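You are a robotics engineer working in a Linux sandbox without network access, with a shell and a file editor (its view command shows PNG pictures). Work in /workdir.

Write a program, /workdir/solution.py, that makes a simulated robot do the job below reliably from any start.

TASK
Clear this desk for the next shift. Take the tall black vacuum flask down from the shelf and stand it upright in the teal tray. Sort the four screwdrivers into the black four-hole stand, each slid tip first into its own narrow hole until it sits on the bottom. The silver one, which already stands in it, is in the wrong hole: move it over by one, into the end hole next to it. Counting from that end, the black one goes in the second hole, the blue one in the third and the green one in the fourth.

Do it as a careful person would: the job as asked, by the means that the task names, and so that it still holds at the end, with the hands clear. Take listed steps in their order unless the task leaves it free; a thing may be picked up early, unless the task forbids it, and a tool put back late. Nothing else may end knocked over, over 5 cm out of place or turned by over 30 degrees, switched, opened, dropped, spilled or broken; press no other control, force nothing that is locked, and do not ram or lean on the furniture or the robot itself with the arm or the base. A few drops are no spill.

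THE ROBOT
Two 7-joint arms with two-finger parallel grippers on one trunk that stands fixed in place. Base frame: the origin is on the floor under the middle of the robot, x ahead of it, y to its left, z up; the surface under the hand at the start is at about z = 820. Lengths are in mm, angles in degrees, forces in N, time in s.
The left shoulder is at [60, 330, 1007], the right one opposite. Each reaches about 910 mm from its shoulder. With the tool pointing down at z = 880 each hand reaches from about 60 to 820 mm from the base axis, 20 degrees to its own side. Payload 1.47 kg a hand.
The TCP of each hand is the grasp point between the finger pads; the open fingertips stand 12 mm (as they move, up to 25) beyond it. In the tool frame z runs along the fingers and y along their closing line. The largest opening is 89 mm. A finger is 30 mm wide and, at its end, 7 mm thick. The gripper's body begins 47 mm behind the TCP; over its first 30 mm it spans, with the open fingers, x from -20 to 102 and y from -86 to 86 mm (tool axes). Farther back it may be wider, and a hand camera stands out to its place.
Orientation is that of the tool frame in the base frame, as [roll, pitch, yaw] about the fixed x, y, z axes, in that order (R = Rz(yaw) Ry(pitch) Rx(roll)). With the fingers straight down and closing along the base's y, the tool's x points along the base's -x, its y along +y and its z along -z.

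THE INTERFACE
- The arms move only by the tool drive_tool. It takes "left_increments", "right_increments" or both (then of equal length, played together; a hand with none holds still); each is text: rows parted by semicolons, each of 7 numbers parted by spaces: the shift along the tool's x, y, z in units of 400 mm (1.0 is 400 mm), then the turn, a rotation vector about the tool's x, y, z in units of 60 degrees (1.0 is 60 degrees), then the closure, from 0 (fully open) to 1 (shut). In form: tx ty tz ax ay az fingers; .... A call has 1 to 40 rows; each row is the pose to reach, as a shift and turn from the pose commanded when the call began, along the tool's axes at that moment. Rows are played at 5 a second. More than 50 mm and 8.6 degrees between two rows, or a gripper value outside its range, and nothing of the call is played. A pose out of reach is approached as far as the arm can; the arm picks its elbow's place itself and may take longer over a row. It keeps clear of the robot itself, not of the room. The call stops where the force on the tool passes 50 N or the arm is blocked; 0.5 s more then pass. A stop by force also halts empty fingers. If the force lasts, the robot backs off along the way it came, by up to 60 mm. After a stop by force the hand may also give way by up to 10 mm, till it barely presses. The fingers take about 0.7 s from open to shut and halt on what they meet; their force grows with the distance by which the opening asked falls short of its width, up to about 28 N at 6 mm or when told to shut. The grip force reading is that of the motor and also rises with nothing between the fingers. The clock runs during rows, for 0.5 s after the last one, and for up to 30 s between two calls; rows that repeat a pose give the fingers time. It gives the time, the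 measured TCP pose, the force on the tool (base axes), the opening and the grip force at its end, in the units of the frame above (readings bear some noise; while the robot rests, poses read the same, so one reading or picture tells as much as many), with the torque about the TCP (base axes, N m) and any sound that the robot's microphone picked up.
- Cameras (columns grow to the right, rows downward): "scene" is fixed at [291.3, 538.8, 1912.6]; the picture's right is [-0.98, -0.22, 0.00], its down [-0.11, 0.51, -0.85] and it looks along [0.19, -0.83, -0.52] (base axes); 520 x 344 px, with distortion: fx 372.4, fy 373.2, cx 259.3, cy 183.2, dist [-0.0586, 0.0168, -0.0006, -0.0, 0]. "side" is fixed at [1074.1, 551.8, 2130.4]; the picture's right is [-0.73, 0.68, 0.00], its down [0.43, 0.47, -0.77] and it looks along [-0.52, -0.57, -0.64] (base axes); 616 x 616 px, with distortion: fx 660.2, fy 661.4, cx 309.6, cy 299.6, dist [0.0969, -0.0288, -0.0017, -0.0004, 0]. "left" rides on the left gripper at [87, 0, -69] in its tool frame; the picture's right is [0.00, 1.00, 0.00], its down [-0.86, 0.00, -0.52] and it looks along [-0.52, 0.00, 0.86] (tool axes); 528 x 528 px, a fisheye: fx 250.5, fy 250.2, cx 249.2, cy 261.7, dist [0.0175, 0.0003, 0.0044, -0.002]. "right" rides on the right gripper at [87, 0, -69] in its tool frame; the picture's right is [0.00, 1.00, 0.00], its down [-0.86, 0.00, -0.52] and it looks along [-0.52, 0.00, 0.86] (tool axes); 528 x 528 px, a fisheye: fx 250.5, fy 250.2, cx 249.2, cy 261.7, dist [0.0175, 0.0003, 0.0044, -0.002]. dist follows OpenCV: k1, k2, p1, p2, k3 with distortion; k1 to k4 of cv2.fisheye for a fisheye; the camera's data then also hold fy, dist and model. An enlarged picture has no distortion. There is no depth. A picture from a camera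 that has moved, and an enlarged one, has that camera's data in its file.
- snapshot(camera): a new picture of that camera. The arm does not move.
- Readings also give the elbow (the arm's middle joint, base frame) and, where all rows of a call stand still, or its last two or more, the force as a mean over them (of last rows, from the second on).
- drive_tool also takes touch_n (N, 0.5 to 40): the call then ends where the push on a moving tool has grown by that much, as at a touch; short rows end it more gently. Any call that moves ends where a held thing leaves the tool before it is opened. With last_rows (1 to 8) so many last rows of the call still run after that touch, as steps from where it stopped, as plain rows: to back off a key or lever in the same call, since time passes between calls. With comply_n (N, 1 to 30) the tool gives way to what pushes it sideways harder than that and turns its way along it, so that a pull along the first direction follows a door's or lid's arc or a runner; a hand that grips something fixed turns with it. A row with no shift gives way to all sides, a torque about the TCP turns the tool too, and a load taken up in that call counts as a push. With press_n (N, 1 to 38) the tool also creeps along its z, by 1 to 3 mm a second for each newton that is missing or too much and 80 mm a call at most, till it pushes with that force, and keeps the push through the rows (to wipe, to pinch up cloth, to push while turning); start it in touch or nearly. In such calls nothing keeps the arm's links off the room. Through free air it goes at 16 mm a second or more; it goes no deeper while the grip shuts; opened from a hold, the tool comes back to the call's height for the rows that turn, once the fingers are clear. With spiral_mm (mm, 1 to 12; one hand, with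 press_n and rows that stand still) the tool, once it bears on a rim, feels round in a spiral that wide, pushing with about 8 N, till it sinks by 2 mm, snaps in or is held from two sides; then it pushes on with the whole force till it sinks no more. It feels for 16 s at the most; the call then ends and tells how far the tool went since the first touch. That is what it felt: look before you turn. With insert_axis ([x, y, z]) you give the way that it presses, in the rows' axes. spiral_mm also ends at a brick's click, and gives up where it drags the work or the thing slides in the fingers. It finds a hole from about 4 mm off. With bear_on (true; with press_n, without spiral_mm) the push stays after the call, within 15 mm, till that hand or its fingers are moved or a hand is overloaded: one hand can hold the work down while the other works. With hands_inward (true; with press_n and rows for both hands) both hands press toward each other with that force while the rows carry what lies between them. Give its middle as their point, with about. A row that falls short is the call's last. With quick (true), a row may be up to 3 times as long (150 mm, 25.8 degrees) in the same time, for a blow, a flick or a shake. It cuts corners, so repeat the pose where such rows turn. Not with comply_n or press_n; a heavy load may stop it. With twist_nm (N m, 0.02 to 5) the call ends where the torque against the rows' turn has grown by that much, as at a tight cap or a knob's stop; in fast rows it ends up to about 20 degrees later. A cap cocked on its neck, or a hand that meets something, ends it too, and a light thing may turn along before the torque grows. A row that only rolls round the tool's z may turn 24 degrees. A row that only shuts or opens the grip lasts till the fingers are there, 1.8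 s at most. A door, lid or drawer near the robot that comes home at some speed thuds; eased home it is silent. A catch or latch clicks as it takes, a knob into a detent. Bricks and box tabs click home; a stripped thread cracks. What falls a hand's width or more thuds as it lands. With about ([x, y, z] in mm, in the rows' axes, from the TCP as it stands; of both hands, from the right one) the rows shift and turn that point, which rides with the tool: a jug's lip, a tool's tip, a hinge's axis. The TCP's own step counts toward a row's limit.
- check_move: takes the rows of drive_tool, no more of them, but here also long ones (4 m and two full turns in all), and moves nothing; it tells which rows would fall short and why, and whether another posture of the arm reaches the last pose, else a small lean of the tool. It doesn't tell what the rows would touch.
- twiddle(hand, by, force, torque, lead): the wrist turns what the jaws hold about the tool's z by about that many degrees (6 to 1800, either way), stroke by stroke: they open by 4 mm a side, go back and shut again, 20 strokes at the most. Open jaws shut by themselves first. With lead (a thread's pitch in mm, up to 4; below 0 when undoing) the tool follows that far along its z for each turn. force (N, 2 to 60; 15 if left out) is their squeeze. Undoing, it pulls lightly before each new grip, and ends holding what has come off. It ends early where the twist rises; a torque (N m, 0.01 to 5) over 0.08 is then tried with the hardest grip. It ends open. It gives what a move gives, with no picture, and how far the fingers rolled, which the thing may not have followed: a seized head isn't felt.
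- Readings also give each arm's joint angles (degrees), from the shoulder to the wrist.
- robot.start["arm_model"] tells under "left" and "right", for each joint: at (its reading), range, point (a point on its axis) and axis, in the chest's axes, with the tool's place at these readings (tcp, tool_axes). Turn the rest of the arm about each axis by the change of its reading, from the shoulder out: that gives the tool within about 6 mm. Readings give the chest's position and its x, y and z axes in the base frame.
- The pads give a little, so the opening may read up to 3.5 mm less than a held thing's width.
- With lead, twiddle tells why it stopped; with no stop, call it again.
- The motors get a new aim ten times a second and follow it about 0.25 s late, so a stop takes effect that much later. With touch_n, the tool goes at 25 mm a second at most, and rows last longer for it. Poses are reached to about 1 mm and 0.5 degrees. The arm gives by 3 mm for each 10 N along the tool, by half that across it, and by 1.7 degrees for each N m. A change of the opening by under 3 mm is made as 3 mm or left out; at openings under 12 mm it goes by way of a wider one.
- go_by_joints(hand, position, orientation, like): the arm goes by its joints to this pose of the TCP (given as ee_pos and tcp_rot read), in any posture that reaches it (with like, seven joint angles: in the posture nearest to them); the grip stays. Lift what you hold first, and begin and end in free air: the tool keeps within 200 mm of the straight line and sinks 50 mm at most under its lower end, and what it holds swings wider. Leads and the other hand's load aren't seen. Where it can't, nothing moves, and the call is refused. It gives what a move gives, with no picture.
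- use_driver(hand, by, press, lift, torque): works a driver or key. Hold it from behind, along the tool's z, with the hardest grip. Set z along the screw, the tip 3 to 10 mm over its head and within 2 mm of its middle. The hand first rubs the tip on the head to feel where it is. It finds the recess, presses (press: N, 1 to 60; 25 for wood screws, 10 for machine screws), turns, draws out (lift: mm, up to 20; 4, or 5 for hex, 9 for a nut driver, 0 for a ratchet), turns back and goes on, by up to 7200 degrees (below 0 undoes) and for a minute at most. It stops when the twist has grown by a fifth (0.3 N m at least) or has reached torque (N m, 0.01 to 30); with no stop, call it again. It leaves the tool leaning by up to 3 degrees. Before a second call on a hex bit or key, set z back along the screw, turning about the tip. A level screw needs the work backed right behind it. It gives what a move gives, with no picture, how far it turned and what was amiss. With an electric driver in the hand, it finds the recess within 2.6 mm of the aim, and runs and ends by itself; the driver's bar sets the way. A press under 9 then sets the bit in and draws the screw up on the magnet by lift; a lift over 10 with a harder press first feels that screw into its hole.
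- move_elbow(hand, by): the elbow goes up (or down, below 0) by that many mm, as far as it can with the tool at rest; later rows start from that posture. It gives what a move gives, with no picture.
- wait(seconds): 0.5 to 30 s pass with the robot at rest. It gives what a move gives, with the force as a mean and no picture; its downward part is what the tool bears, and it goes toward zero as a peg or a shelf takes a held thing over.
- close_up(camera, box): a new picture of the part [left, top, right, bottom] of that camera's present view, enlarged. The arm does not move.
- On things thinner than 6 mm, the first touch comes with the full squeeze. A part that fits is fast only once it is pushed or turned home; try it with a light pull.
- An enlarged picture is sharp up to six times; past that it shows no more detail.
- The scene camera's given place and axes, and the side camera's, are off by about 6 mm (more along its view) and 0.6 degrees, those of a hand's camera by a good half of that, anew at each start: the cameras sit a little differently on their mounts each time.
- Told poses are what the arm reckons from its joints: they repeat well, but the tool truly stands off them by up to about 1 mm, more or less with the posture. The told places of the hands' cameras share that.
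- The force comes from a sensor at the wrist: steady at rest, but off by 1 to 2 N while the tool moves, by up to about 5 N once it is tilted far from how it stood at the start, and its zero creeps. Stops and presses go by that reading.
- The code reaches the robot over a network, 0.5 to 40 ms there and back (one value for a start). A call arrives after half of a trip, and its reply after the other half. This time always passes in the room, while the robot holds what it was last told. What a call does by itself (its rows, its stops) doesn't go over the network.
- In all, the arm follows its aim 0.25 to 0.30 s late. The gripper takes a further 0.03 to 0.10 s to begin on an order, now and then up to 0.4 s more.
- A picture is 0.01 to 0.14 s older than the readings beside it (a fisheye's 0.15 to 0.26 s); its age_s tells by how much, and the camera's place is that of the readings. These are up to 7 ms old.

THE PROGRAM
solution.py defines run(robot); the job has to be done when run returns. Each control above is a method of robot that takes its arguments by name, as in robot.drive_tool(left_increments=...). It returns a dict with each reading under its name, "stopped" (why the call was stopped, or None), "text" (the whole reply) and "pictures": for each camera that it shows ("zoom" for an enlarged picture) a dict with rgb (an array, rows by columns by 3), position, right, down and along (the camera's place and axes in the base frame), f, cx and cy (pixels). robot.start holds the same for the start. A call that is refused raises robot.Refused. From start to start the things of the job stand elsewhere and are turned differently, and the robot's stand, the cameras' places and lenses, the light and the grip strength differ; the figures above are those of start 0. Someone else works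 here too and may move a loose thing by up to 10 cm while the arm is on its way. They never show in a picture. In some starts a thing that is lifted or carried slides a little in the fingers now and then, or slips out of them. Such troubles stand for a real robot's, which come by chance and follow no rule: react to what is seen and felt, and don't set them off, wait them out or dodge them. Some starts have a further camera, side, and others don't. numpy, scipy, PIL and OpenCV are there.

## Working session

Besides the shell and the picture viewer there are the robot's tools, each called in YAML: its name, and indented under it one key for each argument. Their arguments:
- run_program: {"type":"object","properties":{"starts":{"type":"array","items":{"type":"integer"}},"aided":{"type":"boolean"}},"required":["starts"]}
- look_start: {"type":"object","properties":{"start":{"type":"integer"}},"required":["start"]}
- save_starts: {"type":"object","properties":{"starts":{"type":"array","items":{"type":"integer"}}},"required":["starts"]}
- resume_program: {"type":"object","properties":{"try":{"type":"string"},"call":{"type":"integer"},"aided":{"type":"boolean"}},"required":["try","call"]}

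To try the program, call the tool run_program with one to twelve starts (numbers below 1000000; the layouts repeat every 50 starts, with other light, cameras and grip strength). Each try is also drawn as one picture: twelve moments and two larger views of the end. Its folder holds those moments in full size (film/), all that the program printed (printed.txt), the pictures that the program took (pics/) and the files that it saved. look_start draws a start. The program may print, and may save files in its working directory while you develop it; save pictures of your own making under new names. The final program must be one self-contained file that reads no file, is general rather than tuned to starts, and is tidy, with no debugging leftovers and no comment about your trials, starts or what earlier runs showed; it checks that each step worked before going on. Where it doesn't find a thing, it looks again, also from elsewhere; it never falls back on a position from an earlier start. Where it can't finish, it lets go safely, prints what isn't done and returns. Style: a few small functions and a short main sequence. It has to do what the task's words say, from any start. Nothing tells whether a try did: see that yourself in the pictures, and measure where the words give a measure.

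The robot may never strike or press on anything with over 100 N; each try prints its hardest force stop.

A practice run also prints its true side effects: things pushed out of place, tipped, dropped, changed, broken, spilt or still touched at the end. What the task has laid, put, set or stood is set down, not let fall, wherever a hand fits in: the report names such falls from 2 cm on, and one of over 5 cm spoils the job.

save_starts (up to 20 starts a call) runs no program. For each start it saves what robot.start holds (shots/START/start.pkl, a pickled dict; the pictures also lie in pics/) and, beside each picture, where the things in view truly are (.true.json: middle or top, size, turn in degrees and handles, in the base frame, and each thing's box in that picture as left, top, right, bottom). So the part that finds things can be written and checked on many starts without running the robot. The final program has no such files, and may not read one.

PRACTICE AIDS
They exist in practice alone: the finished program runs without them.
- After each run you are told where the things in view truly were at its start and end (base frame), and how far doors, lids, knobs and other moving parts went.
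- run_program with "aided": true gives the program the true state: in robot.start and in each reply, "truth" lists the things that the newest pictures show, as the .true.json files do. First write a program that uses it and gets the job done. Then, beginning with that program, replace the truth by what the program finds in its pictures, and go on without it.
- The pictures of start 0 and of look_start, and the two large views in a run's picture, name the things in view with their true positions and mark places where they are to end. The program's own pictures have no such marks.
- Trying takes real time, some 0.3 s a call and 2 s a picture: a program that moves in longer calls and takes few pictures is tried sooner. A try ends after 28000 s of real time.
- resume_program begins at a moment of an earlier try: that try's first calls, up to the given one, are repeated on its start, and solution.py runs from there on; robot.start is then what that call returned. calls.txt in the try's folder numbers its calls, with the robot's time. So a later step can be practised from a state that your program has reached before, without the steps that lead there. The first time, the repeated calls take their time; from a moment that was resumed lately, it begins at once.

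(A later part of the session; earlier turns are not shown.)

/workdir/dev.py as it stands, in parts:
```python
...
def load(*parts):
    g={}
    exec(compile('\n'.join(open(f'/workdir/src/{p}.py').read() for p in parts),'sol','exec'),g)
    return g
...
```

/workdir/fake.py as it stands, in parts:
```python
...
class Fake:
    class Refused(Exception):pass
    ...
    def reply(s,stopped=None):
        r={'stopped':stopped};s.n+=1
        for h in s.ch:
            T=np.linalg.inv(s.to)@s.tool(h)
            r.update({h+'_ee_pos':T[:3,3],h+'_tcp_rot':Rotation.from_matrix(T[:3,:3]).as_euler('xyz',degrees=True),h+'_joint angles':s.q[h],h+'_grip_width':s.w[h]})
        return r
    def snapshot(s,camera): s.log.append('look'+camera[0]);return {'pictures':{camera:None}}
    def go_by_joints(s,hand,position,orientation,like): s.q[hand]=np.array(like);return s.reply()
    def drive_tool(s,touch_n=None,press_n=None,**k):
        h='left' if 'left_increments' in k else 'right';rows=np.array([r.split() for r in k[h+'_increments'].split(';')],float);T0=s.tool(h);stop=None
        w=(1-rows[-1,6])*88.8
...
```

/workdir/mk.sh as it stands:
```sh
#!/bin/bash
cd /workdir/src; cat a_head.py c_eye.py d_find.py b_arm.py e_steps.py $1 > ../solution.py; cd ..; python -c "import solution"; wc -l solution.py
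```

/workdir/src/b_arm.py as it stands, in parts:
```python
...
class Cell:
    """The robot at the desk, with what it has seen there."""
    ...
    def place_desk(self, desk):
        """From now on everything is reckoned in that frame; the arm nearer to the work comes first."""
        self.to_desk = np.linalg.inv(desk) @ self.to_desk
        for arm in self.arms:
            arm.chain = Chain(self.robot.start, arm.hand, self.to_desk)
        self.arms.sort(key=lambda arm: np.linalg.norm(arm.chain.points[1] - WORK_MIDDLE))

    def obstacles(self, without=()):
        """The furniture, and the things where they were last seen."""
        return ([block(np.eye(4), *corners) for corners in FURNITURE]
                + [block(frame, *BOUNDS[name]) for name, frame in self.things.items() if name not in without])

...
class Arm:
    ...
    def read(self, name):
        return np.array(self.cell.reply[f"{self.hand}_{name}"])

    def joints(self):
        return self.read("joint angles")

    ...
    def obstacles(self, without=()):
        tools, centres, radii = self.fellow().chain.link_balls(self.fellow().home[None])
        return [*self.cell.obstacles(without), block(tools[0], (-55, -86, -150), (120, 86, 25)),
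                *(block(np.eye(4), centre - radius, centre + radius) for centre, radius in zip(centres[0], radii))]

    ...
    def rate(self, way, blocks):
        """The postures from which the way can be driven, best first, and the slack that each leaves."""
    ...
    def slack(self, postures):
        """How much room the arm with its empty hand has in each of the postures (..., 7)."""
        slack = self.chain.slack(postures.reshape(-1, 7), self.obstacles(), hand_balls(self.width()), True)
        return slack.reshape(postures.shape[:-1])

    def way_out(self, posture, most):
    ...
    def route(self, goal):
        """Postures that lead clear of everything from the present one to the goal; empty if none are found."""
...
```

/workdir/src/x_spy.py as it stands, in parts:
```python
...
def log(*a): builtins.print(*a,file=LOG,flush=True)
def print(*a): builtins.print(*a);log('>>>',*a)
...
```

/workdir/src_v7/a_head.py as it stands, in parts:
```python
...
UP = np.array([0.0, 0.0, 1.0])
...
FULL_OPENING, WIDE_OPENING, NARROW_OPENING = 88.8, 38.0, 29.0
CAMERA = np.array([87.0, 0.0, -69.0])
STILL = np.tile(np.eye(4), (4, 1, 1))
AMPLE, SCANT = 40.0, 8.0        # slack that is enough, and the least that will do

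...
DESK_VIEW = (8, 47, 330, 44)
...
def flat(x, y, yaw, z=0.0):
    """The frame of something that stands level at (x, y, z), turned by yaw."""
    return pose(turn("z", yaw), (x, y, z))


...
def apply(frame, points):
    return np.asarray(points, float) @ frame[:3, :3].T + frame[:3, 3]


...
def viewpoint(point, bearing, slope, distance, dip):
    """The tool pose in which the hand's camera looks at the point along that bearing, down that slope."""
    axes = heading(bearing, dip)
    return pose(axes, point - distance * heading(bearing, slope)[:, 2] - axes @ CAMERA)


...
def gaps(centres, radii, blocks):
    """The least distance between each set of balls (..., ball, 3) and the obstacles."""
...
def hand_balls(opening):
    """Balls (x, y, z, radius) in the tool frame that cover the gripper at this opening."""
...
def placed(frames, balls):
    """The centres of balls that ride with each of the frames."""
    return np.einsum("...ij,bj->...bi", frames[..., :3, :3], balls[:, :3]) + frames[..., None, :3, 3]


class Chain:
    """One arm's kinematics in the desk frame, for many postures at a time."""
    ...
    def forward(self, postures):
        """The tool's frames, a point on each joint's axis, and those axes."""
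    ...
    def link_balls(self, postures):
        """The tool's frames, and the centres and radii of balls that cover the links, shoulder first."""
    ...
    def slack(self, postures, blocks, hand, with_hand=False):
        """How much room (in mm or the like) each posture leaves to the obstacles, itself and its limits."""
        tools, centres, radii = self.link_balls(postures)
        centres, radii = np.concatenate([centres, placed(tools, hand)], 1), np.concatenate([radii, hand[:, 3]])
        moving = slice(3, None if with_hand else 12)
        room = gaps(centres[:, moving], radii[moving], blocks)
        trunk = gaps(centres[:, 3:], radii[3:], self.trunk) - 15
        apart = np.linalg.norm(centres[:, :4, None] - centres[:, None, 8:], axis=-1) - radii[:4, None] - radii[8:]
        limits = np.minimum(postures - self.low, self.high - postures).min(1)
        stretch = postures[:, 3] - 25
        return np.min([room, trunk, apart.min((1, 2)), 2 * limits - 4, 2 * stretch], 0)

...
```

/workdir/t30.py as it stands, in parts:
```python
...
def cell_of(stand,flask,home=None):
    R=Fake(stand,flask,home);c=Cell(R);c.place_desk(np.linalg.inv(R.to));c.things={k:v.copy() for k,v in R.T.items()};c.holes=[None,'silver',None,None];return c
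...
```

```bash
cd /workdir && grep -h "OFF" runs/03[2-6]_*/log.txt runs/042*/log.txt | awk '{print}' | grep -E "slack \[ *-?[0-9]+\. +-" | cut -c1-220; grep -c REFUSED runs/03[0-6]_*/log.txt | grep -v ":0"
```

```text
  OFF 37 move_flask/locate_flask/look_at/travel/hop_to [-112.  -90.   38.   93.   34.   65.   29.] [-76. -44.  68.  92. -44.  69.  76.] slack [ 48. -34.]
  OFF 67 move_flask/locate_flask/look_at/travel/hop_to [-114.  -62.   36.  131.  122.  110.  -35.] [-91. -49.  31. 130. 108.  91. -43.] slack [47. -0.]
  OFF 68 move_flask/locate_flask/look_at/travel/hop_to [-125.  -77.   23.  135.  118.  105.  -41.] [-93. -63.  22. 133. 101.  76. -50.] slack [ 57. -30.]
  OFF 34 move_flask/locate_flask/look_at/travel/hop_to [-112.  -77.   30.  107.   38.   55.   17.] [-82. -59.  35. 109.  -9.  46.  48.] slack [ 61. -51.]
  OFF 65 move_flask/locate_flask/look_at/travel/hop_to [-125.  -76.   25.  136.  118.  105.  -46.] [-64. -54.  15. 134.  88.  52. -56.] slack [ 45. -25.]
  OFF 54 move_flask/locate_flask/look_at/travel/hop_to [-123.  -78.   20.  137.  113.  104.  -43.] [-54. -57.  12. 136.  79.  44. -48.] slack [ 67. -16.]
  OFF 36 move_flask/locate_flask/look_at/travel/hop_to [-112.  -90.   39.   95.   34.   63.   29.] [-75. -44.  66.  94. -44.  67.  76.] slack [ 48. -35.]
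  OFF 67 move_flask/locate_flask/look_at/travel/hop_to [-125.  -76.   25.  136.  118.  105.  -46.] [-64. -54.  15. 134.  88.  52. -56.] slack [ 45. -25.]
  OFF 33 move_flask/locate_flask/look_at/travel/hop_to [-114.  -75.   31.  100.   38.   57.   23.] [-89. -60.  38. 102.  -2.  48.  48.] slack [ 71. -29.]
  OFF 91 move_flask/locate_flask/look_at/travel/hop_to [-109.  -64.   39.  128.  119.   93.  -45.] [-88. -50.  36. 127. 108.  75. -52.] slack [ 47. -10.]
  OFF 92 move_flask/locate_flask/look_at/travel/hop_to [-114.  -76.   28.  132.  113.   88.  -48.] [-88. -62.  28. 131.  99.  63. -54.] slack [ 58. -44.]
  OFF 195 move_flask/locate_flask/look_at/travel/hop_to [-116.  -73.   30.  128.  117.   94.  -39.] [-90. -59.  30. 127. 102.  70. -46.] slack [ 67. -30.]
```

```bash
cd /workdir && cat t30.py | head -30; cat > t45.py <<'E'
from t30 import *
c=cell_of((-610,-245,-45),(207,-280,93),42);a=c.arms[0];print(a.hand,a.home,a.chain.low,a.chain.high)
ch=a.chain
def why(q):
    q=np.array(q,float)[None];hand=hand_balls(29);blocks=a.obstacles()
    tools,cc,rad=ch.link_balls(q);cc=np.concatenate([cc,placed(tools,hand)],1);rad=np.concatenate([rad,hand[:,3]])
    G=np.array([[gaps(cc[:,k:k+1],rad[k:k+1],[b])[0] for k in range(3,len(rad))] for b in blocks]);i,j=np.unravel_index(G.argmin(),G.shape)
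    tr=np.array([gaps(cc[:,3:],rad[3:],[b])[0] for b in ch.trunk])
    ap=(np.linalg.norm(cc[:,:4,None]-cc[:,None,8:],axis=-1)-rad[:4,None]-rad[8:]).min()
    print(q[0].round(),'room',G.min().round(),'block',i,'ball',j+3,cc[0,j+3].round(),'trunk',tr.round(),'apart',ap.round(),'elbow',cc[0,4].round(),'elbow base',apply(np.linalg.inv(c.to_desk),cc[0,4]).round())
for q in ([-114,-75,31,100,38,57,23],[-89,-60,38,102,-2,48,48],[-114,-76,28,132,113,88,-48],[-88,-62,28,131,99,63,-54],[-125,-76,25,136,118,105,-46],[-64,-54,15,134,88,52,-56],[70,77,-122,86,24,66,33],[82,50,-102,86,-18,65,58],[-2,89,140,89,117,127,17],[-13,79,128,91,137,138,26]): why(q)
import pickle
P=pickle.load(open('runs/042_start3042/pics.pkl','rb'))
for p in P: print(p[0],np.round(p[3]['left_joint angles']))
E
python t45.py
```

```text
from fake import *
import fake
Arm.view_of=lambda self,p:None
def cell_of(stand,flask,home=None):
    R=Fake(stand,flask,home);c=Cell(R);c.place_desk(np.linalg.inv(R.to));c.things={k:v.copy() for k,v in R.T.items()};c.holes=[None,'silver',None,None];return c
def explain(arm,q,way,wo=(),lim0=12):
    q=q[None];ch=arm.chain;hand=hand_balls(29);blocks=arm.obstacles(wo)
    for row in in_rows(way):
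        r,miss=ch.solve(row,q,4);step=np.abs(r-q).max();q=r
        tools,c,rad=ch.link_balls(q);c=np.concatenate([c,placed(tools,hand)],1);rad=np.concatenate([rad,hand[:,3]])
        G=np.array([gaps(c[:,3:12],rad[3:12],[b])[0] for b in blocks]);tr=np.array([gaps(c[:,3:],rad[3:],[b])[0]-15 for b in ch.trunk])
        k=np.argmin([gaps(c[:,i:i+1],rad[i:i+1],[blocks[G.argmin()]])[0] for i in range(3,12)])+3
        ap=(np.linalg.norm(c[:,:4,None]-c[:,None,8:],axis=-1)-rad[:4,None]-rad[8:]).min();lim=np.minimum(q-ch.low,ch.high-q)[0]
        if min(G.min(),tr.min(),ap,2*lim.min()-4,2*(q[0,3]-25),100-3*step)<lim0 or miss[0]>2: print('      row',row[:3,3].round(),f'miss {miss[0]:.1f} step {step:.0f} room {G.min():.0f}#{G.argmin()}b{k} trunk {tr.min():.0f}#{tr.argmin()} apart {ap:.0f} lim {lim.min():.0f}#{lim.argmin()}',q[0].round())
if __name__=='__main__':
    c=cell_of((-610,-245,-45),(207,-280,93));a=c.arms[0];print(a.hand,a.home,a.chain.low,a.chain.high,a.chain.points[1]);F=c.things['flask'];wo=('flask','tray');a.cell.reply['left_grip_width']=29
    for dip in (12,0,-12):
        for yaw in (20,5,30,-15,-35):
            k=Carry(F,backed(pose(heading(-90,dip),(BAR_AT,0,BAR_GRIP)),12),flat(120,105,yaw+90,828));w=carry_way(k);P,S=a.rate(w,a.obstacles(wo))
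            print(dip,yaw,'room',round(c.room(w,hand_balls(29),wo)),len(P),S.max(initial=-999).round(),(S>0).sum(),P[S.argmax()].round())
            if yaw in(20,-15): explain(a,P[S.argmax()],w,wo)
left [-51.6  -7.  -17.6  80.   -2.2 106.7 110.3] [-175. -116. -175.   -3. -175.  -95. -175.] [175. 118. 175. 181. 175. 178. 175.]
[-114.  -75.   31.  100.   38.   57.   23.] room 84.0 block 12 ball 18 [  24. -190. 1475.] trunk [228.  84. 194.] apart 305.0 elbow [-406. -317. 1126.] elbow base [ 195.   93. 1126.]
[-89. -60.  38. 102.  -2.  48.  48.] room 92.0 block 12 ball 18 [  20. -197. 1480.] trunk [263. -15. 130.] apart 312.0 elbow [-479. -239. 1189.] elbow base [  88.   96. 1189.]
[-114.  -76.   28.  132.  113.   88.  -48.] room 63.0 block 12 ball 20 [  36. -183. 1347.] trunk [225.  82. 228.] apart 216.0 elbow [-409. -318. 1123.] elbow base [ 194.   91. 1123.]
[-88. -62.  28. 131.  99.  63. -54.] room 56.0 block 12 ball 20 [  39. -176. 1341.] trunk [259. -27. 157.] apart 219.0 elbow [-491. -234. 1186.] elbow base [  76.   92. 1186.]
[-125.  -76.   25.  136.  118.  105.  -46.] room 43.0 block 12 ball 20 [  31. -147. 1332.] trunk [225. 129. 247.] apart 199.0 elbow [-360. -327. 1124.] elbow base [ 235.  119. 1124.]
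[-64. -54.  15. 134.  88.  52. -56.] room 44.0 block 12 ball 20 [  28. -142. 1333.] trunk [276. -12. 132.] apart 204.0 elbow [-526. -134. 1220.] elbow base [ -19.  138. 1220.]
[  70.   77. -122.   86.   24.   66.   33.] room 47.0 block 3 ball 24 [  99. -438. 1290.] trunk [223.  84. 302.] apart 335.0 elbow [-412. -326. 1100.] elbow base [ 197.   83. 1100.]
[  82.   50. -102.   86.  -18.   65.   58.] room 48.0 block 3 ball 24 [  98. -438. 1289.] trunk [284.  43. 175.] apart 337.0 elbow [-424. -259. 1204.] elbow base [ 141.  122. 1204.]
[ -2.  89. 140.  89. 117. 127.  17.] room 140.0 block 3 ball 23 [  22. -409. 1376.] trunk [195. 266. 289.] apart 322.0 elbow [-143. -278. 1052.] elbow base [ 353.  306. 1052.]
[-13.  79. 128.  91. 137. 138.  26.] room 137.0 block 3 ball 23 [  25. -406. 1375.] trunk [220. 286. 283.] apart 322.0 elbow [-117. -238. 1095.] elbow base [ 344.  353. 1095.]
6 locate_mat [-17. -53.   3. 142. -30.  76.  68.]
19 survey [ 31. -41.   0. 158. 130. -68. -73.]
75 move_flask/locate_flask [-12.  78. 128.  88. 138. 137.  27.]
80 move_flask/locate_flask [-23.  91. 146. 127. 148. 136.  12.]
102 move_flask/locate_flask [-27. -58.   5. 143.   7.   4.  -2.]
108 move_flask/roll_flask/check_flask [-33. -38.  18. 120. -48.  32.  60.]
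128 survey [ 32. -42.   4. 159. 133. -70. -72.]
179 move_flask/locate_flask [-13.  79. 128.  91. 137. 138.  26.]
184 move_flask/locate_flask [-22.  92. 148. 128. 147. 136.  10.]
205 move_flask/locate_flask [-26. -58.   6. 143.  17.   5. -12.]
217 move_flask/carry_flask/check_flask [-140.  -56.   33.   56.   54.   91.   13.]
243 survey [ -21.  -53.   28.  153.  162.  -50. -116.]
260 sort_driver/reach_driver [-123.  -78.   86.  108.   17.   81.   84.]
267 sort_driver/slide_in [-127.  -66.   81.   90.   20.   95.   84.]
292 survey [  6. -43.  18. 155. 142. -59. -88.]
312 sort_driver/reach_driver [-108.  -72.   66.  134.   60.   93.  159.]
319 sort_driver/slide_in [-125.  -57.   87.   93.   11.   92.   90.]
344 survey [  3. -44.  20. 155. 144. -58. -89.]
364 sort_driver/reach_driver [-110.  -80.   66.  129.   67.  101.  163.]
371 sort_driver/slide_in [-126.  -65.   81.   92.   19.   95.   84.]
390 survey [ -0. -45.  21. 155. 146. -56. -93.]
402 sort_driver/reach_driver [ -20.   -6.   14.  130.    2.   56. -141.]
410 sort_driver/slide_in [-34.  19.  38.  90. -43. 108. 134.]
431 survey [ 30. -41.   5. 158. 133. -68. -72.]
```

```bash
cd /workdir && sed -n 220,240p runs/042_start3042/calls.txt; cat > src/x_ref.py <<'E'

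def run(robot):
    np.set_printoptions(precision=0,suppress=True,linewidth=200)
    r=robot.start;print(r['text'][:900])
    st=dict(r)
    ch=Chain(st,'left',np.eye(4)) if 'arm_model' in st else None
    q0=np.array(r['left_joint angles']);print(q0, 'arm_model' in st)
    def go(q):
        tool=ch.forward(q[None])[0][0];ang=Rotation.from_matrix(tool[:3,:3]).as_euler('xyz',degrees=True)
        el=ch.link_balls(q[None])[1][0,4]
        try:
            r=robot.go_by_joints(hand='left',position=tool[:3,3].tolist(),orientation=ang.tolist(),like=q.tolist())
            print('ok ',q,el,np.array(r['left_joint angles']),np.array(r['left_elbow']));return True
        except robot.Refused as e: print('ref',q,el,str(e)[:100]);return False
    for dq in ([0,0,0,0,0,0,0],[0,0,0,4,0,0,0],[0,0,0,12,0,0,0],[-8,0,0,8,0,0,0],[8,0,0,8,0,0,0],[0,8,0,8,0,0,0],[0,0,8,8,0,0,0],[0,0,-8,8,0,0,0]):
        if go(q0+dq) and any(dq): go(q0)
E
./mk.sh x_ref.py
```

```text
220 321.3 s drive_tool
221 329.5 s drive_tool
222 330.4 s drive_tool
223 334.7 s drive_tool
224 336.3 s drive_tool
225 338.6 s drive_tool
226 425.4 s go_by_joints
227 426.3 s go_by_joints
228 427.3 s go_by_joints
229 428.3 s go_by_joints
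230 429.3 s go_by_joints
231 430.3 s go_by_joints
232 431.4 s go_by_joints
233 432.4 s go_by_joints
234 433.4 s go_by_joints
235 434.4 s go_by_joints
236 435.3 s drive_tool
237 435.4 s snapshot
238 440.5 s drive_tool
239 443.5 s go_by_joints
240 444.5 s go_by_joints
1216 solution.py
```

resume_program:
  try: "042_start3042"
  call: 225

```text
start 3042: the program ran to its end; ended at 339 s after 8 calls; force stops 0; side effects: none; picture: runs/043_start3042/film.png
truly, at the start (base frame, mm): vacuum flask middle [585.0, 569.0, 1416.0], turned 138.0 degrees; job tray middle [276.0, 771.0, 836.0], turned -45.0 degrees; screwdriver middle [400.0, 622.0, 890.0], turned -45.0 degrees; desk stand hole one top [378.0, 640.0, 828.0], turned -45.0 degrees; screwdriver middle [444.0, 473.0, 826.0], turned -45.0 degrees; desk stand hole two top [400.0, 619.0, 828.0], turned -45.0 degrees; screwdriver middle [480.0, 437.0, 826.0], turned -45.0 degrees; desk stand hole three top [421.0, 598.0, 828.0], turned -45.0 degrees; screwdriver middle [515.0, 402.0, 826.0], turned -45.0 degrees; desk stand hole four top [442.0, 576.0, 828.0], turned -45.0 degrees; hot air wand cord middle [304.0, 743.0, 1198.0]; soldering iron cord middle [246.0, 828.0, 1330.0]; shelf power supply power switch middle [339.0, 659.0, 1335.0], turned to 12.0 degrees (shut -12.0, open 12.0); wide rework station iron heat dial middle [292.0, 784.0, 1374.0], turned to 0.0 degrees (shut 0.0, open 240.0); wide rework station air flow dial middle [242.0, 834.0, 1374.0], turned to 120.0 degrees (shut 0.0, open 240.0); shelf power supply voltage dial middle [344.0, 645.0, 1374.0], turned to 120.0 degrees (shut 0.0, open 240.0)
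truly, at the end (base frame, mm): vacuum flask middle [249.0, 782.0, 934.0], turned 158.0 degrees; job tray middle [276.0, 771.0, 836.0], turned -45.0 degrees; screwdriver middle [400.0, 622.0, 890.0], turned -45.0 degrees; desk stand hole one top [378.0, 640.0, 828.0], turned -45.0 degrees; screwdriver middle [444.0, 473.0, 826.0], turned -45.0 degrees; desk stand hole two top [400.0, 619.0, 828.0], turned -45.0 degrees; screwdriver middle [480.0, 437.0, 826.0], turned -45.0 degrees; desk stand hole three top [421.0, 598.0, 828.0], turned -45.0 degrees; screwdriver middle [515.0, 402.0, 826.0], turned -45.0 degrees; desk stand hole four top [442.0, 576.0, 828.0], turned -45.0 degrees; silicone mat middle [193.0, 907.0, 822.0], turned -45.0 degrees; hot air wand cord middle [304.0, 742.0, 1198.0]; stereo microscope focus knob middle [153.0, 984.0, 1086.0], turned to 0.0 degrees (shut 0.0, open 240.0); stereo microscope ring light switch middle [160.0, 966.0, 844.0], turned to -12.0 degrees (shut -12.0, open 12.0); stereo microscope middle [120.0, 1047.0, 1012.0], turned -120.0 degrees; screwdriver stand middle [410.0, 608.0, 857.0], turned -45.0 degrees
truly, parts that move: shelf power supply power switch turns from -12 (shut) to 12 (open) degrees: 12 at the start, 12 to 12 on the way, 12 at the end; wide rework station iron heat dial turns from 0 (shut) to 240 (open) degrees: 0 at the start, 0 to 0 on the way, 0 at the end; wide rework station air flow dial turns from 0 (shut) to 240 (open) degrees: 120 at the start, 120 to 120 on the way, 120 at the end; shelf power supply voltage dial turns from 0 (shut) to 240 (open) degrees: 120 at the start, 120 to 120 on the way, 120 at the end; light bar wall switch turns from -12 (shut) to 12 (open) degrees: 12 at the start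, 12 to 12 on the way, 12 at the end; stereo microscope focus knob turns from 0 (shut) to 240 (open) degrees: 0 at the start, 0 to 0 on the way, 0 at the end; stereo microscope ring light switch turns from -12 (shut) to 12 (open) degrees: -12 at the start, -12 to -12 on the way, -12 at the end; wide rework station air heat dial turns from 0 (shut) to 240 (open) degrees: 120 at the start, 120 to 120 on the way, 120 at the end
time_s: 338.6
left_ee_pos: [158.3, 733.8, 993.3]
left_tcp_rot: [179.9, -65.0, 65.5]
left_contact_force: [2.0, 0.9, -0.4]
left_wrist_torque: [-0.01, 0.11, 0.19]
left_grip_width: 29.2
left_grasp_force: 0.0
left_joint angles: [-126.3, -54.4, 49.5, 165.0, 122.6, 43.4, -101.0]
left_elbow: [221.2, 178.2, 1205.1]
right_ee_pos: [327.1, -330.5, 1229.4]
right_tcp_rot: [180.0, 0.0, 179.9]
right_contact_force: [0.2, 0.2, 0.1]
right_wrist_torque: [-0.02, 0.03, -0.01]
right_grip_width: 88.8
right_grasp_force: 0.1
right_joint angles: [64.9, -41.7, -29.8, 98.9, -21.8, 117.2, -148.5]
right_elbow: [15.1, -487.0, 1256.0]
left joints allow a turn about the tool's z of: [20.0, -360.0]
chest position: [-0.0, 0.1, 1007.0]
chest axes: [[1.0, 0.0, 0.0], [0.0, 1.0, 0.0], [0.0, 0.0, 1.0]]
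[-126.  -54.   50.  165.  123.   43. -101.] True
ok  [-126.  -54.   50.  165.  123.   43. -101.] [ 221.  178. 1205.] [-125.  -53.   48.  165.  122.   42. -102.] [ 212.  178. 1213.]
ref [-126.  -54.   50.  169.  123.   43. -101.] [ 221.  178. 1205.] it found no way there; nothing moved
ref [-126.  -54.   50.  177.  123.   43. -101.] [ 221.  178. 1205.] it found no way there; nothing moved
ref [-134.  -54.   50.  173.  123.   43. -101.] [ 241.  202. 1205.] it found no way there; nothing moved
ref [-118.  -54.   50.  173.  123.   43. -101.] [ 199.  157. 1205.] it found no way there; nothing moved
ref [-126.  -46.   50.  173.  123.   43. -101.] [ 204.  202. 1234.] it found no way there; nothing moved
ref [-126.  -54.   58.  173.  123.   43. -101.] [ 227.  178. 1201.] it found no way there; nothing moved
ref [-126.  -54.   42.  173.  123.   43. -101.] [ 216.  177. 1210.] it found no way there; nothing moved
```

```bash
cd /workdir && cp final_v7.py solution.py
```

```text
(no output)
```

```bash
cd /workdir && cat > src/x_ref.py <<'E'

def run(robot):
    np.set_printoptions(precision=0,suppress=True,linewidth=200)
    cell=Cell(robot);cell.place_desk(np.linalg.inv(flat(-610,-245,-45)));a=cell.arms[0];a.opening=NARROW_OPENING
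    cell.things={'flask':flat(125,108,110,828),'tray':flat(130,105,0,824),'stand':flat(110,-105,0,820)}
    q0=a.joints();ch=a.chain;print(a.hand,q0,a.slack(q0))
    def go(q):
        tool=np.linalg.inv(cell.to_desk)@ch.forward(q[None])[0][0];ang=Rotation.from_matrix(tool[:3,:3]).as_euler('xyz',degrees=True)
        try:
            r=robot.go_by_joints(hand='left',position=tool[:3,3].tolist(),orientation=ang.tolist(),like=q.tolist())
            print('ok ',q,a.slack(q),np.array(r['left_joint angles']));return True
        except robot.Refused as e: print('ref',q,a.slack(q));return False
    way=[viewpoint(cell.things['stand'][:3,3]+70*UP,*DESK_VIEW)]
    P,S=a.rate(way,a.obstacles());P=P[S>0]
    for k in range(5):
        if not len(P): break
        knots=a.route(P[0]);print('goal',P[0],len(knots))
        if knots:
            x,y=knots[:2];q=np.linspace(x,y,int(np.abs(y-x).max()/16)+2)[1]
            if go(q): go(q0)
        P=P[np.abs(P-P[:1]).max(1)>25]
    print('--')
    for dq in ([0,0,0,-4,0,0,0],[15,0,0,0,0,0,0],[15,0,0,-3,0,0,0],[15,0,0,-8,0,0,0],[0,0,0,0,15,0,0],[0,0,0,0,-15,0,0],[0,0,0,0,0,15,0],[0,0,0,0,0,-15,0],[0,0,0,0,0,0,15],[0,0,0,2,0,0,0]):
        if go(q0+dq): go(q0)
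E
./mk.sh x_ref.py
```

```text
1224 solution.py
```

resume_program:
  try: "042_start3042"
  call: 225

```text
start 3042: the program crashed; ended at 339 s after 0 calls; force stops 0; side effects: none; picture: runs/044_start3042/film.png
truly, at the start (base frame, mm): vacuum flask middle [585.0, 569.0, 1416.0], turned 138.0 degrees; job tray middle [276.0, 771.0, 836.0], turned -45.0 degrees; screwdriver middle [400.0, 622.0, 890.0], turned -45.0 degrees; desk stand hole one top [378.0, 640.0, 828.0], turned -45.0 degrees; screwdriver middle [444.0, 473.0, 826.0], turned -45.0 degrees; desk stand hole two top [400.0, 619.0, 828.0], turned -45.0 degrees; screwdriver middle [480.0, 437.0, 826.0], turned -45.0 degrees; desk stand hole three top [421.0, 598.0, 828.0], turned -45.0 degrees; screwdriver middle [515.0, 402.0, 826.0], turned -45.0 degrees; desk stand hole four top [442.0, 576.0, 828.0], turned -45.0 degrees; hot air wand cord middle [304.0, 743.0, 1198.0]; soldering iron cord middle [246.0, 828.0, 1330.0]; shelf power supply power switch middle [339.0, 659.0, 1335.0], turned to 12.0 degrees (shut -12.0, open 12.0); wide rework station iron heat dial middle [292.0, 784.0, 1374.0], turned to 0.0 degrees (shut 0.0, open 240.0); wide rework station air flow dial middle [242.0, 834.0, 1374.0], turned to 120.0 degrees (shut 0.0, open 240.0); shelf power supply voltage dial middle [344.0, 645.0, 1374.0], turned to 120.0 degrees (shut 0.0, open 240.0)
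truly, at the end (base frame, mm): vacuum flask middle [249.0, 782.0, 934.0], turned 158.0 degrees; job tray middle [276.0, 771.0, 836.0], turned -45.0 degrees; screwdriver middle [400.0, 622.0, 890.0], turned -45.0 degrees; desk stand hole one top [378.0, 640.0, 828.0], turned -45.0 degrees; screwdriver middle [444.0, 473.0, 826.0], turned -45.0 degrees; desk stand hole two top [400.0, 619.0, 828.0], turned -45.0 degrees; screwdriver middle [480.0, 437.0, 826.0], turned -45.0 degrees; desk stand hole three top [421.0, 598.0, 828.0], turned -45.0 degrees; screwdriver middle [515.0, 402.0, 826.0], turned -45.0 degrees; desk stand hole four top [442.0, 576.0, 828.0], turned -45.0 degrees; silicone mat middle [193.0, 907.0, 822.0], turned -45.0 degrees; hot air wand cord middle [304.0, 742.0, 1198.0]; stereo microscope focus knob middle [153.0, 984.0, 1086.0], turned to 0.0 degrees (shut 0.0, open 240.0); stereo microscope ring light switch middle [160.0, 966.0, 844.0], turned to -12.0 degrees (shut -12.0, open 12.0); stereo microscope middle [120.0, 1047.0, 1012.0], turned -120.0 degrees; screwdriver stand middle [410.0, 608.0, 857.0], turned -45.0 degrees
truly, parts that move: shelf power supply power switch turns from -12 (shut) to 12 (open) degrees: 12 at the start, 12 to 12 on the way, 12 at the end; wide rework station iron heat dial turns from 0 (shut) to 240 (open) degrees: 0 at the start, 0 to 0 on the way, 0 at the end; wide rework station air flow dial turns from 0 (shut) to 240 (open) degrees: 120 at the start, 120 to 120 on the way, 120 at the end; shelf power supply voltage dial turns from 0 (shut) to 240 (open) degrees: 120 at the start, 120 to 120 on the way, 120 at the end; stereo microscope focus knob turns from 0 (shut) to 240 (open) degrees: 0 at the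 start, 0 to 0 on the way, 0 at the end; stereo microscope ring light switch turns from -12 (shut) to 12 (open) degrees: -12 at the start, -12 to -12 on the way, -12 at the end
Traceback (most recent call last):
  File "solution.py", line 1204, in run
    cell=Cell(robot);cell.place_desk(np.linalg.inv(flat(-610,-245,-45)));a=cell.arms[0];a.opening=NARROW_OPENING
  File "solution.py", line 576, in __init__
    self.arms = [Arm(self, "right"), Arm(self, "left")]
                 ~~~^^^^^^^^^^^^^^^
  File "solution.py", line 625, in __init__
    self.view_of(cell.robot.start["pictures"][hand])
                 ~~~~~~~~~~~~~~~~~~~~~~~~~~~~^^^^^^
KeyError: 'right'
```

```bash
cd /workdir && cp final_v7.py solution.py
```

```text
(no output)
```

```bash
cd /workdir && sed -i 's/^    cell=Cell(robot);cell.place_desk/    Arm.view_of=lambda s,p:None;robot.start["pictures"]={"left":0,"right":0}\n    cell=Cell(robot);cell.place_desk/' src/x_ref.py && ./mk.sh x_ref.py
```

```text
1225 solution.py
```

resume_program:
  try: "042_start3042"
  call: 225

```text
start 3042: the program ran to its end; ended at 394 s after 29 calls; force stops 0; side effects: none; picture: runs/045_start3042/film.png
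truly, at the start (base frame, mm): vacuum flask middle [585.0, 569.0, 1416.0], turned 138.0 degrees; job tray middle [276.0, 771.0, 836.0], turned -45.0 degrees; screwdriver middle [400.0, 622.0, 890.0], turned -45.0 degrees; desk stand hole one top [378.0, 640.0, 828.0], turned -45.0 degrees; screwdriver middle [444.0, 473.0, 826.0], turned -45.0 degrees; desk stand hole two top [400.0, 619.0, 828.0], turned -45.0 degrees; screwdriver middle [480.0, 437.0, 826.0], turned -45.0 degrees; desk stand hole three top [421.0, 598.0, 828.0], turned -45.0 degrees; screwdriver middle [515.0, 402.0, 826.0], turned -45.0 degrees; desk stand hole four top [442.0, 576.0, 828.0], turned -45.0 degrees; hot air wand cord middle [304.0, 743.0, 1198.0]; soldering iron cord middle [246.0, 828.0, 1330.0]; shelf power supply power switch middle [339.0, 659.0, 1335.0], turned to 12.0 degrees (shut -12.0, open 12.0); wide rework station iron heat dial middle [292.0, 784.0, 1374.0], turned to 0.0 degrees (shut 0.0, open 240.0); wide rework station air flow dial middle [242.0, 834.0, 1374.0], turned to 120.0 degrees (shut 0.0, open 240.0); shelf power supply voltage dial middle [344.0, 645.0, 1374.0], turned to 120.0 degrees (shut 0.0, open 240.0)
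truly, at the end (base frame, mm): vacuum flask middle [246.0, 789.0, 934.0], turned -178.0 degrees; job tray middle [267.0, 776.0, 836.0], turned -49.0 degrees; screwdriver middle [400.0, 622.0, 890.0], turned -45.0 degrees; desk stand hole one top [378.0, 640.0, 828.0], turned -45.0 degrees; screwdriver middle [444.0, 473.0, 826.0], turned -45.0 degrees; desk stand hole two top [400.0, 619.0, 828.0], turned -45.0 degrees; screwdriver middle [480.0, 437.0, 826.0], turned -45.0 degrees; desk stand hole three top [421.0, 598.0, 828.0], turned -45.0 degrees; screwdriver middle [515.0, 402.0, 826.0], turned -45.0 degrees; desk stand hole four top [442.0, 576.0, 828.0], turned -45.0 degrees; silicone mat middle [193.0, 907.0, 822.0], turned -45.0 degrees; hot air wand cord middle [304.0, 743.0, 1198.0]; stereo microscope focus knob middle [153.0, 984.0, 1086.0], turned to 0.0 degrees (shut 0.0, open 240.0); stereo microscope ring light switch middle [160.0, 966.0, 844.0], turned to -12.0 degrees (shut -12.0, open 12.0); stereo microscope middle [120.0, 1047.0, 1012.0], turned -120.0 degrees; screwdriver stand middle [410.0, 608.0, 857.0], turned -45.0 degrees
truly, parts that move: shelf power supply power switch turns from -12 (shut) to 12 (open) degrees: 12 at the start, 12 to 12 on the way, 12 at the end; wide rework station iron heat dial turns from 0 (shut) to 240 (open) degrees: 0 at the start, 0 to 0 on the way, 0 at the end; wide rework station air flow dial turns from 0 (shut) to 240 (open) degrees: 120 at the start, 120 to 120 on the way, 120 at the end; shelf power supply voltage dial turns from 0 (shut) to 240 (open) degrees: 120 at the start, 120 to 120 on the way, 120 at the end; stereo microscope focus knob turns from 0 (shut) to 240 (open) degrees: 0 at the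 start, 0 to 0 on the way, 0 at the end; stereo microscope ring light switch turns from -12 (shut) to 12 (open) degrees: -12 at the start, -12 to -12 on the way, -12 at the end
.   41. -103.]
goal [-118.   45.  164.  161.  124.  -84.  -58.] 4
ok  [-130.  -51.   56.  163.  121.   32.  -92.] 18.57533177933004 [-131.  -52.   56.  163.  121.   33.  -91.]
ok  [-126.  -54.   50.  165.  123.   43. -101.] 2.2490771657223334 [-125.  -53.   49.  165.  123.   42. -102.]
--
ok  [-126.  -54.   50.  161.  123.   43. -101.] -17.80926565831419 [-124.  -52.   48.  160.  122.   41. -102.]
ok  [-126.  -54.   50.  165.  123.   43. -101.] 2.2490771657223334 [-124.  -52.   48.  165.  123.   41. -104.]
ok  [-111.  -54.   50.  165.  123.   43. -101.] -8.721719258453199 [-111.  -55.   50.  165.  123.   43. -101.]
ok  [-126.  -54.   50.  165.  123.   43. -101.] 2.2490771657223334 [-124.  -52.   48.  165.  123.   41. -102.]
ok  [-111.  -54.   50.  162.  123.   43. -101.] -21.984190137417386 [-111.  -54.   49.  162.  122.   43. -101.]
ok  [-126.  -54.   50.  165.  123.   43. -101.] 2.2490771657223334 [-124.  -52.   48.  165.  123.   42. -103.]
ok  [-111.  -54.   50.  157.  123.   43. -101.] -13.485939345864836 [-111.  -55.   50.  157.  123.   43. -101.]
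ok  [-126.  -54.   50.  165.  123.   43. -101.] 2.2490771657223334 [-124.  -52.   48.  164.  122.   41. -102.]
ok  [-126.  -54.   50.  165.  138.   43. -101.] -8.265308555757414 [-125.  -53.   48.  165.  138.   42. -103.]
ok  [-126.  -54.   50.  165.  123.   43. -101.] 2.2490771657223334 [-124.  -52.   48.  165.  123.   41. -102.]
ok  [-126.  -54.   50.  165.  108.   43. -101.] 16.552794464627812 [-124.  -52.   48.  165.  108.   41. -102.]
ok  [-126.  -54.   50.  165.  123.   43. -101.] 2.2490771657223334 [-124.  -52.   48.  165.  123.   41. -103.]
ok  [-126.  -54.   50.  165.  123.   58. -101.] -17.149254431603353 [-123.  -52.   47.  165.  122.   55. -103.]
ok  [-126.  -54.   50.  165.  123.   43. -101.] 2.2490771657223334 [-125.  -53.   48.  165.  123.   42. -102.]
ok  [-126.  -54.   50.  165.  123.   28. -101.] 28.0 [-126.  -54.   49.  165.  123.   28. -102.]
ok  [-126.  -54.   50.  165.  123.   43. -101.] 2.2490771657223334 [-124.  -52.   48.  165.  123.   41. -103.]
ok  [-126.  -54.   50.  165.  123.   43.  -86.] 0.45874747065793997 [-124.  -52.   48.  165.  123.   41.  -87.]
ok  [-126.  -54.   50.  165.  123.   43. -101.] 2.2490771657223334 [-125.  -53.   49.  165.  123.   42. -102.]
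ok  [-126.  -54.   50.  167.  123.   43. -101.] 13.610613595797076 [-124.  -53.   48.  167.  123.   42. -103.]
ok  [-126.  -54.   50.  165.  123.   43. -101.] 2.2490771657223334 [-124.  -52.   48.  165.  123.   41. -102.]
```

```bash
cd /workdir && cp final_v7.py solution.py
```

```text
(no output)
```

```bash
cd /workdir && head -16 runs/045_start3042/printed.txt; python - <<'E'
import pickle,glob,numpy as np
mx=[]
for f in glob.glob('runs/03[2-6]_*/pics.pkl')+glob.glob('runs/042_*/pics.pkl'):
    P=pickle.load(open(f,'rb'))
    mx.append((f.split('/')[1],max(round(p[3][p[1]+'_joint angles'][3]) for p in P)))
print(sorted(mx))
E
```

```text
left [-126.  -54.   50.  165.  123.   43. -101.] 2.2490771657223334
goal [ -2. -46.  22. 155. 147. -55. -95.] 9
ref [-130.  -50.   52.  171.  115.   36.  -95.] 16.53508246576712
goal [ 25. -42.   7. 158. 134. -66. -76.] 4
ok  [-126.  -43.   48.  166.  121.   35. -100.] 26.635755322326077 [-124.  -42.   46.  166.  121.   34. -102.]
ok  [-126.  -54.   50.  165.  123.   43. -101.] 2.2490771657223334 [-124.  -52.   48.  164.  123.   41. -102.]
goal [ 51. -43.  -9. 160. 127. -78. -63.] 12
ok  [-126.  -49.   47.  167.  115.   37. -104.] 23.81546927773718 [-126.  -48.   46.  167.  116.   37. -105.]
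ok  [-126.  -54.   50.  165.  123.   43. -101.] 2.2490771657223334 [-124.  -52.   48.  165.  123.   41. -103.]
goal [ 95. -98. -16. 165. -62. 144. 114.] 8
ok  [-129.  -57.   47.  168.  117.   35.  -97.] 22.60022836194628 [-128.  -56.   45.  168.  117.   33.  -98.]
ok  [-126.  -54.   50.  165.  123.   43. -101.] 2.2490771657223334 [-124.  -53.   48.  165.  123.   41. -103.]
goal [-118.   45.  164.  161.  124.  -84.  -58.] 4
ok  [-130.  -51.   56.  163.  121.   32.  -92.] 18.57533177933004 [-131.  -52.   56.  163.  121.   33.  -91.]
ok  [-126.  -54.   50.  165.  123.   43. -101.] 2.2490771657223334 [-125.  -53.   49.  165.  123.   42. -102.]
--
[('032_start42', 165), ('032_start45', 148), ('033_start45', 150), ('033_start95', 150), ('034_start142', 158), ('034_start145', 146), ('034_start195', 147), ('034_start53', 161), ('034_start78', 158), ('034_start85', 160), ('034_start92', 159), ('034_start96', 140), ('036_start103', 160), ('036_start142', 158), ('036_start85', 160), ('036_start96', 140), ('042_start3042', 159), ('042_start4000', 158)]
```

```bash
cd /workdir && python - <<'E'
p='src/a_head.py'
s=open(p).read()
old='''        stretch = postures[:, 3] - 25
        return np.min([room, trunk, apart.min((1, 2)), 2 * limits - 4, 2 * stretch], 0)'''
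new='''        stretch, fold = postures[:, 3] - ELBOW_RANGE[0], ELBOW_RANGE[1] - postures[:, 3]
        return np.min([room, trunk, apart.min((1, 2)), 2 * limits - 4, 2 * stretch, 10 * fold], 0)'''
assert old in s
s=s.replace(old,new)
old='''STILL = np.tile(np.eye(4), (4, 1, 1))
'''
new='''ELBOW_RANGE = (25.0, 168.0)     # from nearly straight to nearly folded onto itself
STILL = np.tile(np.eye(4), (4, 1, 1))
'''
s=s.replace(old,new)
open(p,'w').write(s)
E
sed -n 60,100p fake.py; cat t33.py; nproc
```

```text
        find_flask=find_flask,check_flask=lambda arm,f:level(R.T['flask']),find_lying=lambda v,n,t:Found(R.T[n],1),
        find_standing=lambda v,st,h:Found(upright(st,h),1.*bool(standing(upright(st,h)))),colour_of=lambda v,F:standing(F),print=say)
    t=time.process_time()
    try: g['run'](R)
    except KeyboardInterrupt: pass
    L=R.log;looks=''.join(l[-1] for l in L if l[:4]=='look')
    return f'{stand} {flask} n={R.n} cpu={time.process_time()-t:.0f} {looks} '+' '.join(l for l in L if l[:4]!='look')
if __name__=='__main__':
    for s in map(int,sys.argv[1:]):
        T=truth(s);D=true_desk(T);print(s,go(tuple(int(x) for x in np.round(xyz(np.linalg.inv(D))/5)*5),true_flask(T,D).round().astype(int).tolist(),s),flush=True)
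from fake import *
for st,fl in eval(sys.argv[1]): print(go(st,fl),flush=True)
2
```

```bash
cd /workdir && python - <<'E'
s=open('fake.py').read()
s=s.replace("    def go_by_joints(s,hand,position,orientation,like): s.q[hand]=np.array(like);return s.reply()","    def go_by_joints(s,hand,position,orientation,like):\n        if like[3]>168.5: s.log.append('ref');raise s.Refused()\n        s.q[hand]=np.array(like);return s.reply()")
open('fake.py','w').write(s)
E
(python fake.py 42 45 46 11 3 31 5 8 0 13 > o1.txt 2>&1 &) ; python t33.py "[((-610,-245,-45),f) for f in ([207,-280,93],[190,-220,-80],[195,-350,100],[185,-260,-100],[190,-420,-70],[200,-240,80],[190,-300,170])]" > o2.txt 2>&1; sleep 20; cat o1.txt o2.txt
```

```text
42 (-610, -245, -45) [207, -280, 93] n=261 cpu=49 llllllllllllllllll L:flask L:silver L:black L:blue L:green DONE
45 (-660, -495, 0) [182, -197, -87] n=182 cpu=23 llllllllllllllllll L:flask L:silver L:black L:blue L:green DONE
46 (-510, -145, 0) [192, -212, -63] n=185 cpu=19 rrrrrrrrrrrrrrrrrr R:flask R:silver R:black R:blue R:green DONE
11 (-610, -245, 0) [184, -404, -80] n=297 cpu=45 rrrrrrrrrrrrrrrrrrrrrr R:flask L:flask R:silver R:black R:blue R:green DONE
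3 (-510, -145, 45) [208, -242, 89] n=201 cpu=116 rrrrrrrrrrrrrrrrrrrrrr R:roll R:flask R:silver R:black [no hand can get the blue screwdriver to its hole.] [no hand can get the blue screwdriver to its hole.] [no hand can get the blue screwdriver to its hole.] R:green [no hand can get the blue screwdriver to its hole.]
31 (-510, -145, 45) [190, -311, 53] n=231 cpu=97 rrrrrrrrrrrrrrrrrrrrrrrrr R:roll R:flask R:silver [no hand can get the black screwdriver to its hole.] R:black R:blue [no hand can get the green screwdriver to its hole.] [no hand can get the green screwdriver to its hole.] R:green DONE
5 (-560, -95, 45) [197, -189, -90] n=218 cpu=21 rrrrrrrrrrrrrrrrrr R:flask R:silver R:black R:blue R:green DONE
8 (-560, -145, 45) [199, -227, -90] n=203 cpu=18 rrrrrrrrrrrrrrrrrr R:flask R:silver R:black R:blue R:green DONE
(-610, -245, -45) [207, -280, 93] n=261 cpu=49 llllllllllllllllll L:flask L:silver L:black L:blue L:green DONE
(-610, -245, -45) [190, -220, -80] n=261 cpu=34 llllllllllllllllll L:flask L:silver L:black L:blue L:green DONE
(-610, -245, -45) [195, -350, 100] n=297 cpu=65 llllllllllllllllllllll L:flask L:flask L:silver L:black L:blue L:green DONE
(-610, -245, -45) [185, -260, -100] n=254 cpu=34 llllllllllllllllll L:flask L:silver L:black L:blue L:green DONE
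(-610, -245, -45) [190, -420, -70] n=314 cpu=47 llllllllllllllllllllll L:flask L:flask L:silver L:black L:blue L:green DONE
(-610, -245, -45) [200, -240, 80] n=311 cpu=72 llllllllllllllllllllll L:roll L:flask L:silver L:black L:blue L:green DONE
(-610, -245, -45) [190, -300, 170] n=371 cpu=94 llllllllllllllllllllllllll L:roll L:flask L:flask L:silver L:black L:blue L:green DONE
```

```bash
cd /workdir && python - <<'E'
p='src/a_head.py'
s=open(p).read()
new='''        stretch = postures[:, 3] - 25
        return np.min([room, trunk, apart.min((1, 2)), 2 * limits - 4, 2 * stretch], 0)'''
old='''        stretch, fold = postures[:, 3] - ELBOW_RANGE[0], ELBOW_RANGE[1] - postures[:, 3]
        return np.min([room, trunk, apart.min((1, 2)), 2 * limits - 4, 2 * stretch, 10 * fold], 0)'''
assert old in s
s=s.replace(old,new)
s=s.replace('''ELBOW_RANGE = (25.0, 168.0)     # from nearly straight to nearly folded onto itself
''','''MOST_FOLD = 168.0               # how far the elbow may fold when the arm goes by its joints
''')
open(p,'w').write(s)
p='src/b_arm.py'
s=open(p).read()
old='''        return slack.reshape(postures.shape[:-1])
'''
new='''        return np.minimum(slack.reshape(postures.shape[:-1]), 10 * (MOST_FOLD - postures[..., 3]))
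'''
assert old in s
open(p,'w').write(s.replace(old,new))
E
pkill -f fake.py; (python fake.py 3 33 11 46 > o1.txt 2>&1 &) ; python fake.py 31 47 42 45 0 > o2.txt 2>&1; sleep 15; cat o1.txt o2.txt
```

```text
3 (-510, -145, 45) [208, -242, 89] n=223 cpu=63 rrrrrrrrrrrrrrrrrrrrrr R:roll R:flask R:silver R:black R:blue R:green DONE
33 (-510, -145, 45) [192, -360, -69] n=198 cpu=21 rrrrrrrrrrrrrrrrrr R:flask R:silver R:black R:blue R:green DONE
11 (-610, -245, 0) [184, -404, -80] n=297 cpu=44 rrrrrrrrrrrrrrrrrrrrrr R:flask L:flask R:silver R:black R:blue R:green DONE
46 (-510, -145, 0) [192, -212, -63] n=185 cpu=20 rrrrrrrrrrrrrrrrrr R:flask R:silver R:black R:blue R:green DONE
31 (-510, -145, 45) [190, -311, 53] n=236 cpu=36 rrrrrrrrrrrrrrrrrrrrrr R:roll R:flask R:silver R:black R:blue R:green DONE
47 (-510, -145, 45) [199, -318, -75] n=203 cpu=30 rrrrrrrrrrrrrrrrrr R:flask R:silver R:black R:blue R:green DONE
42 (-610, -245, -45) [207, -280, 93] n=261 cpu=43 llllllllllllllllll L:flask L:silver L:black L:blue L:green DONE
45 (-660, -495, 0) [182, -197, -87] n=182 cpu=23 llllllllllllllllll L:flask L:silver L:black L:blue L:green DONE
0 (-660, -195, 45) [188, -244, 76] n=210 cpu=44 rrrrrrrrrrrrrrrrrrrrrr R:roll R:flask R:silver R:black R:blue R:green DONE
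```

```bash
cd /workdir && ./mk.sh && awk 'length>120{print FILENAME": "FNR}' solution.py; cp solution.py final_v8.py; rm -rf src_v8; cp -r src src_v8; diff final_v7.py solution.py
```

```text
1201 solution.py
58a59
> MOST_FOLD = 168.0               # how far the elbow may fold when the arm goes by its joints
689c690
<         """As drive, through what should be free air."""
---
>         """As drive, through what should be free air. A long move ends a little off its aim, and is corrected."""
694,696c695,703
<         stopped = self.drive(*poses, step=step)
<         if stopped or np.linalg.norm((self.tool() - poses[-1])[:3, 3]) > 8:
<             raise Trouble(f"the {self.hand} arm fell short of its aim: {stopped or 'out of reach'}")
---
>         far = self.distance_to(poses[-1]) > 120
>         stopped = self.drive(*poses, step=step) or far and self.drive(poses[-1], step=step)
>         if stopped:
>             raise Trouble(f"the {self.hand} arm was stopped: {stopped}")
>         if self.distance_to(poses[-1]) > 8:
>             raise Trouble(f"the {self.hand} arm fell short of its aim")
> 
>     def distance_to(self, aim):
>         return np.linalg.norm((self.tool() - aim)[:3, 3])
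761c768
<         return slack.reshape(postures.shape[:-1])
---
>         return np.minimum(slack.reshape(postures.shape[:-1]), 10 * (MOST_FOLD - postures[..., 3]))
```

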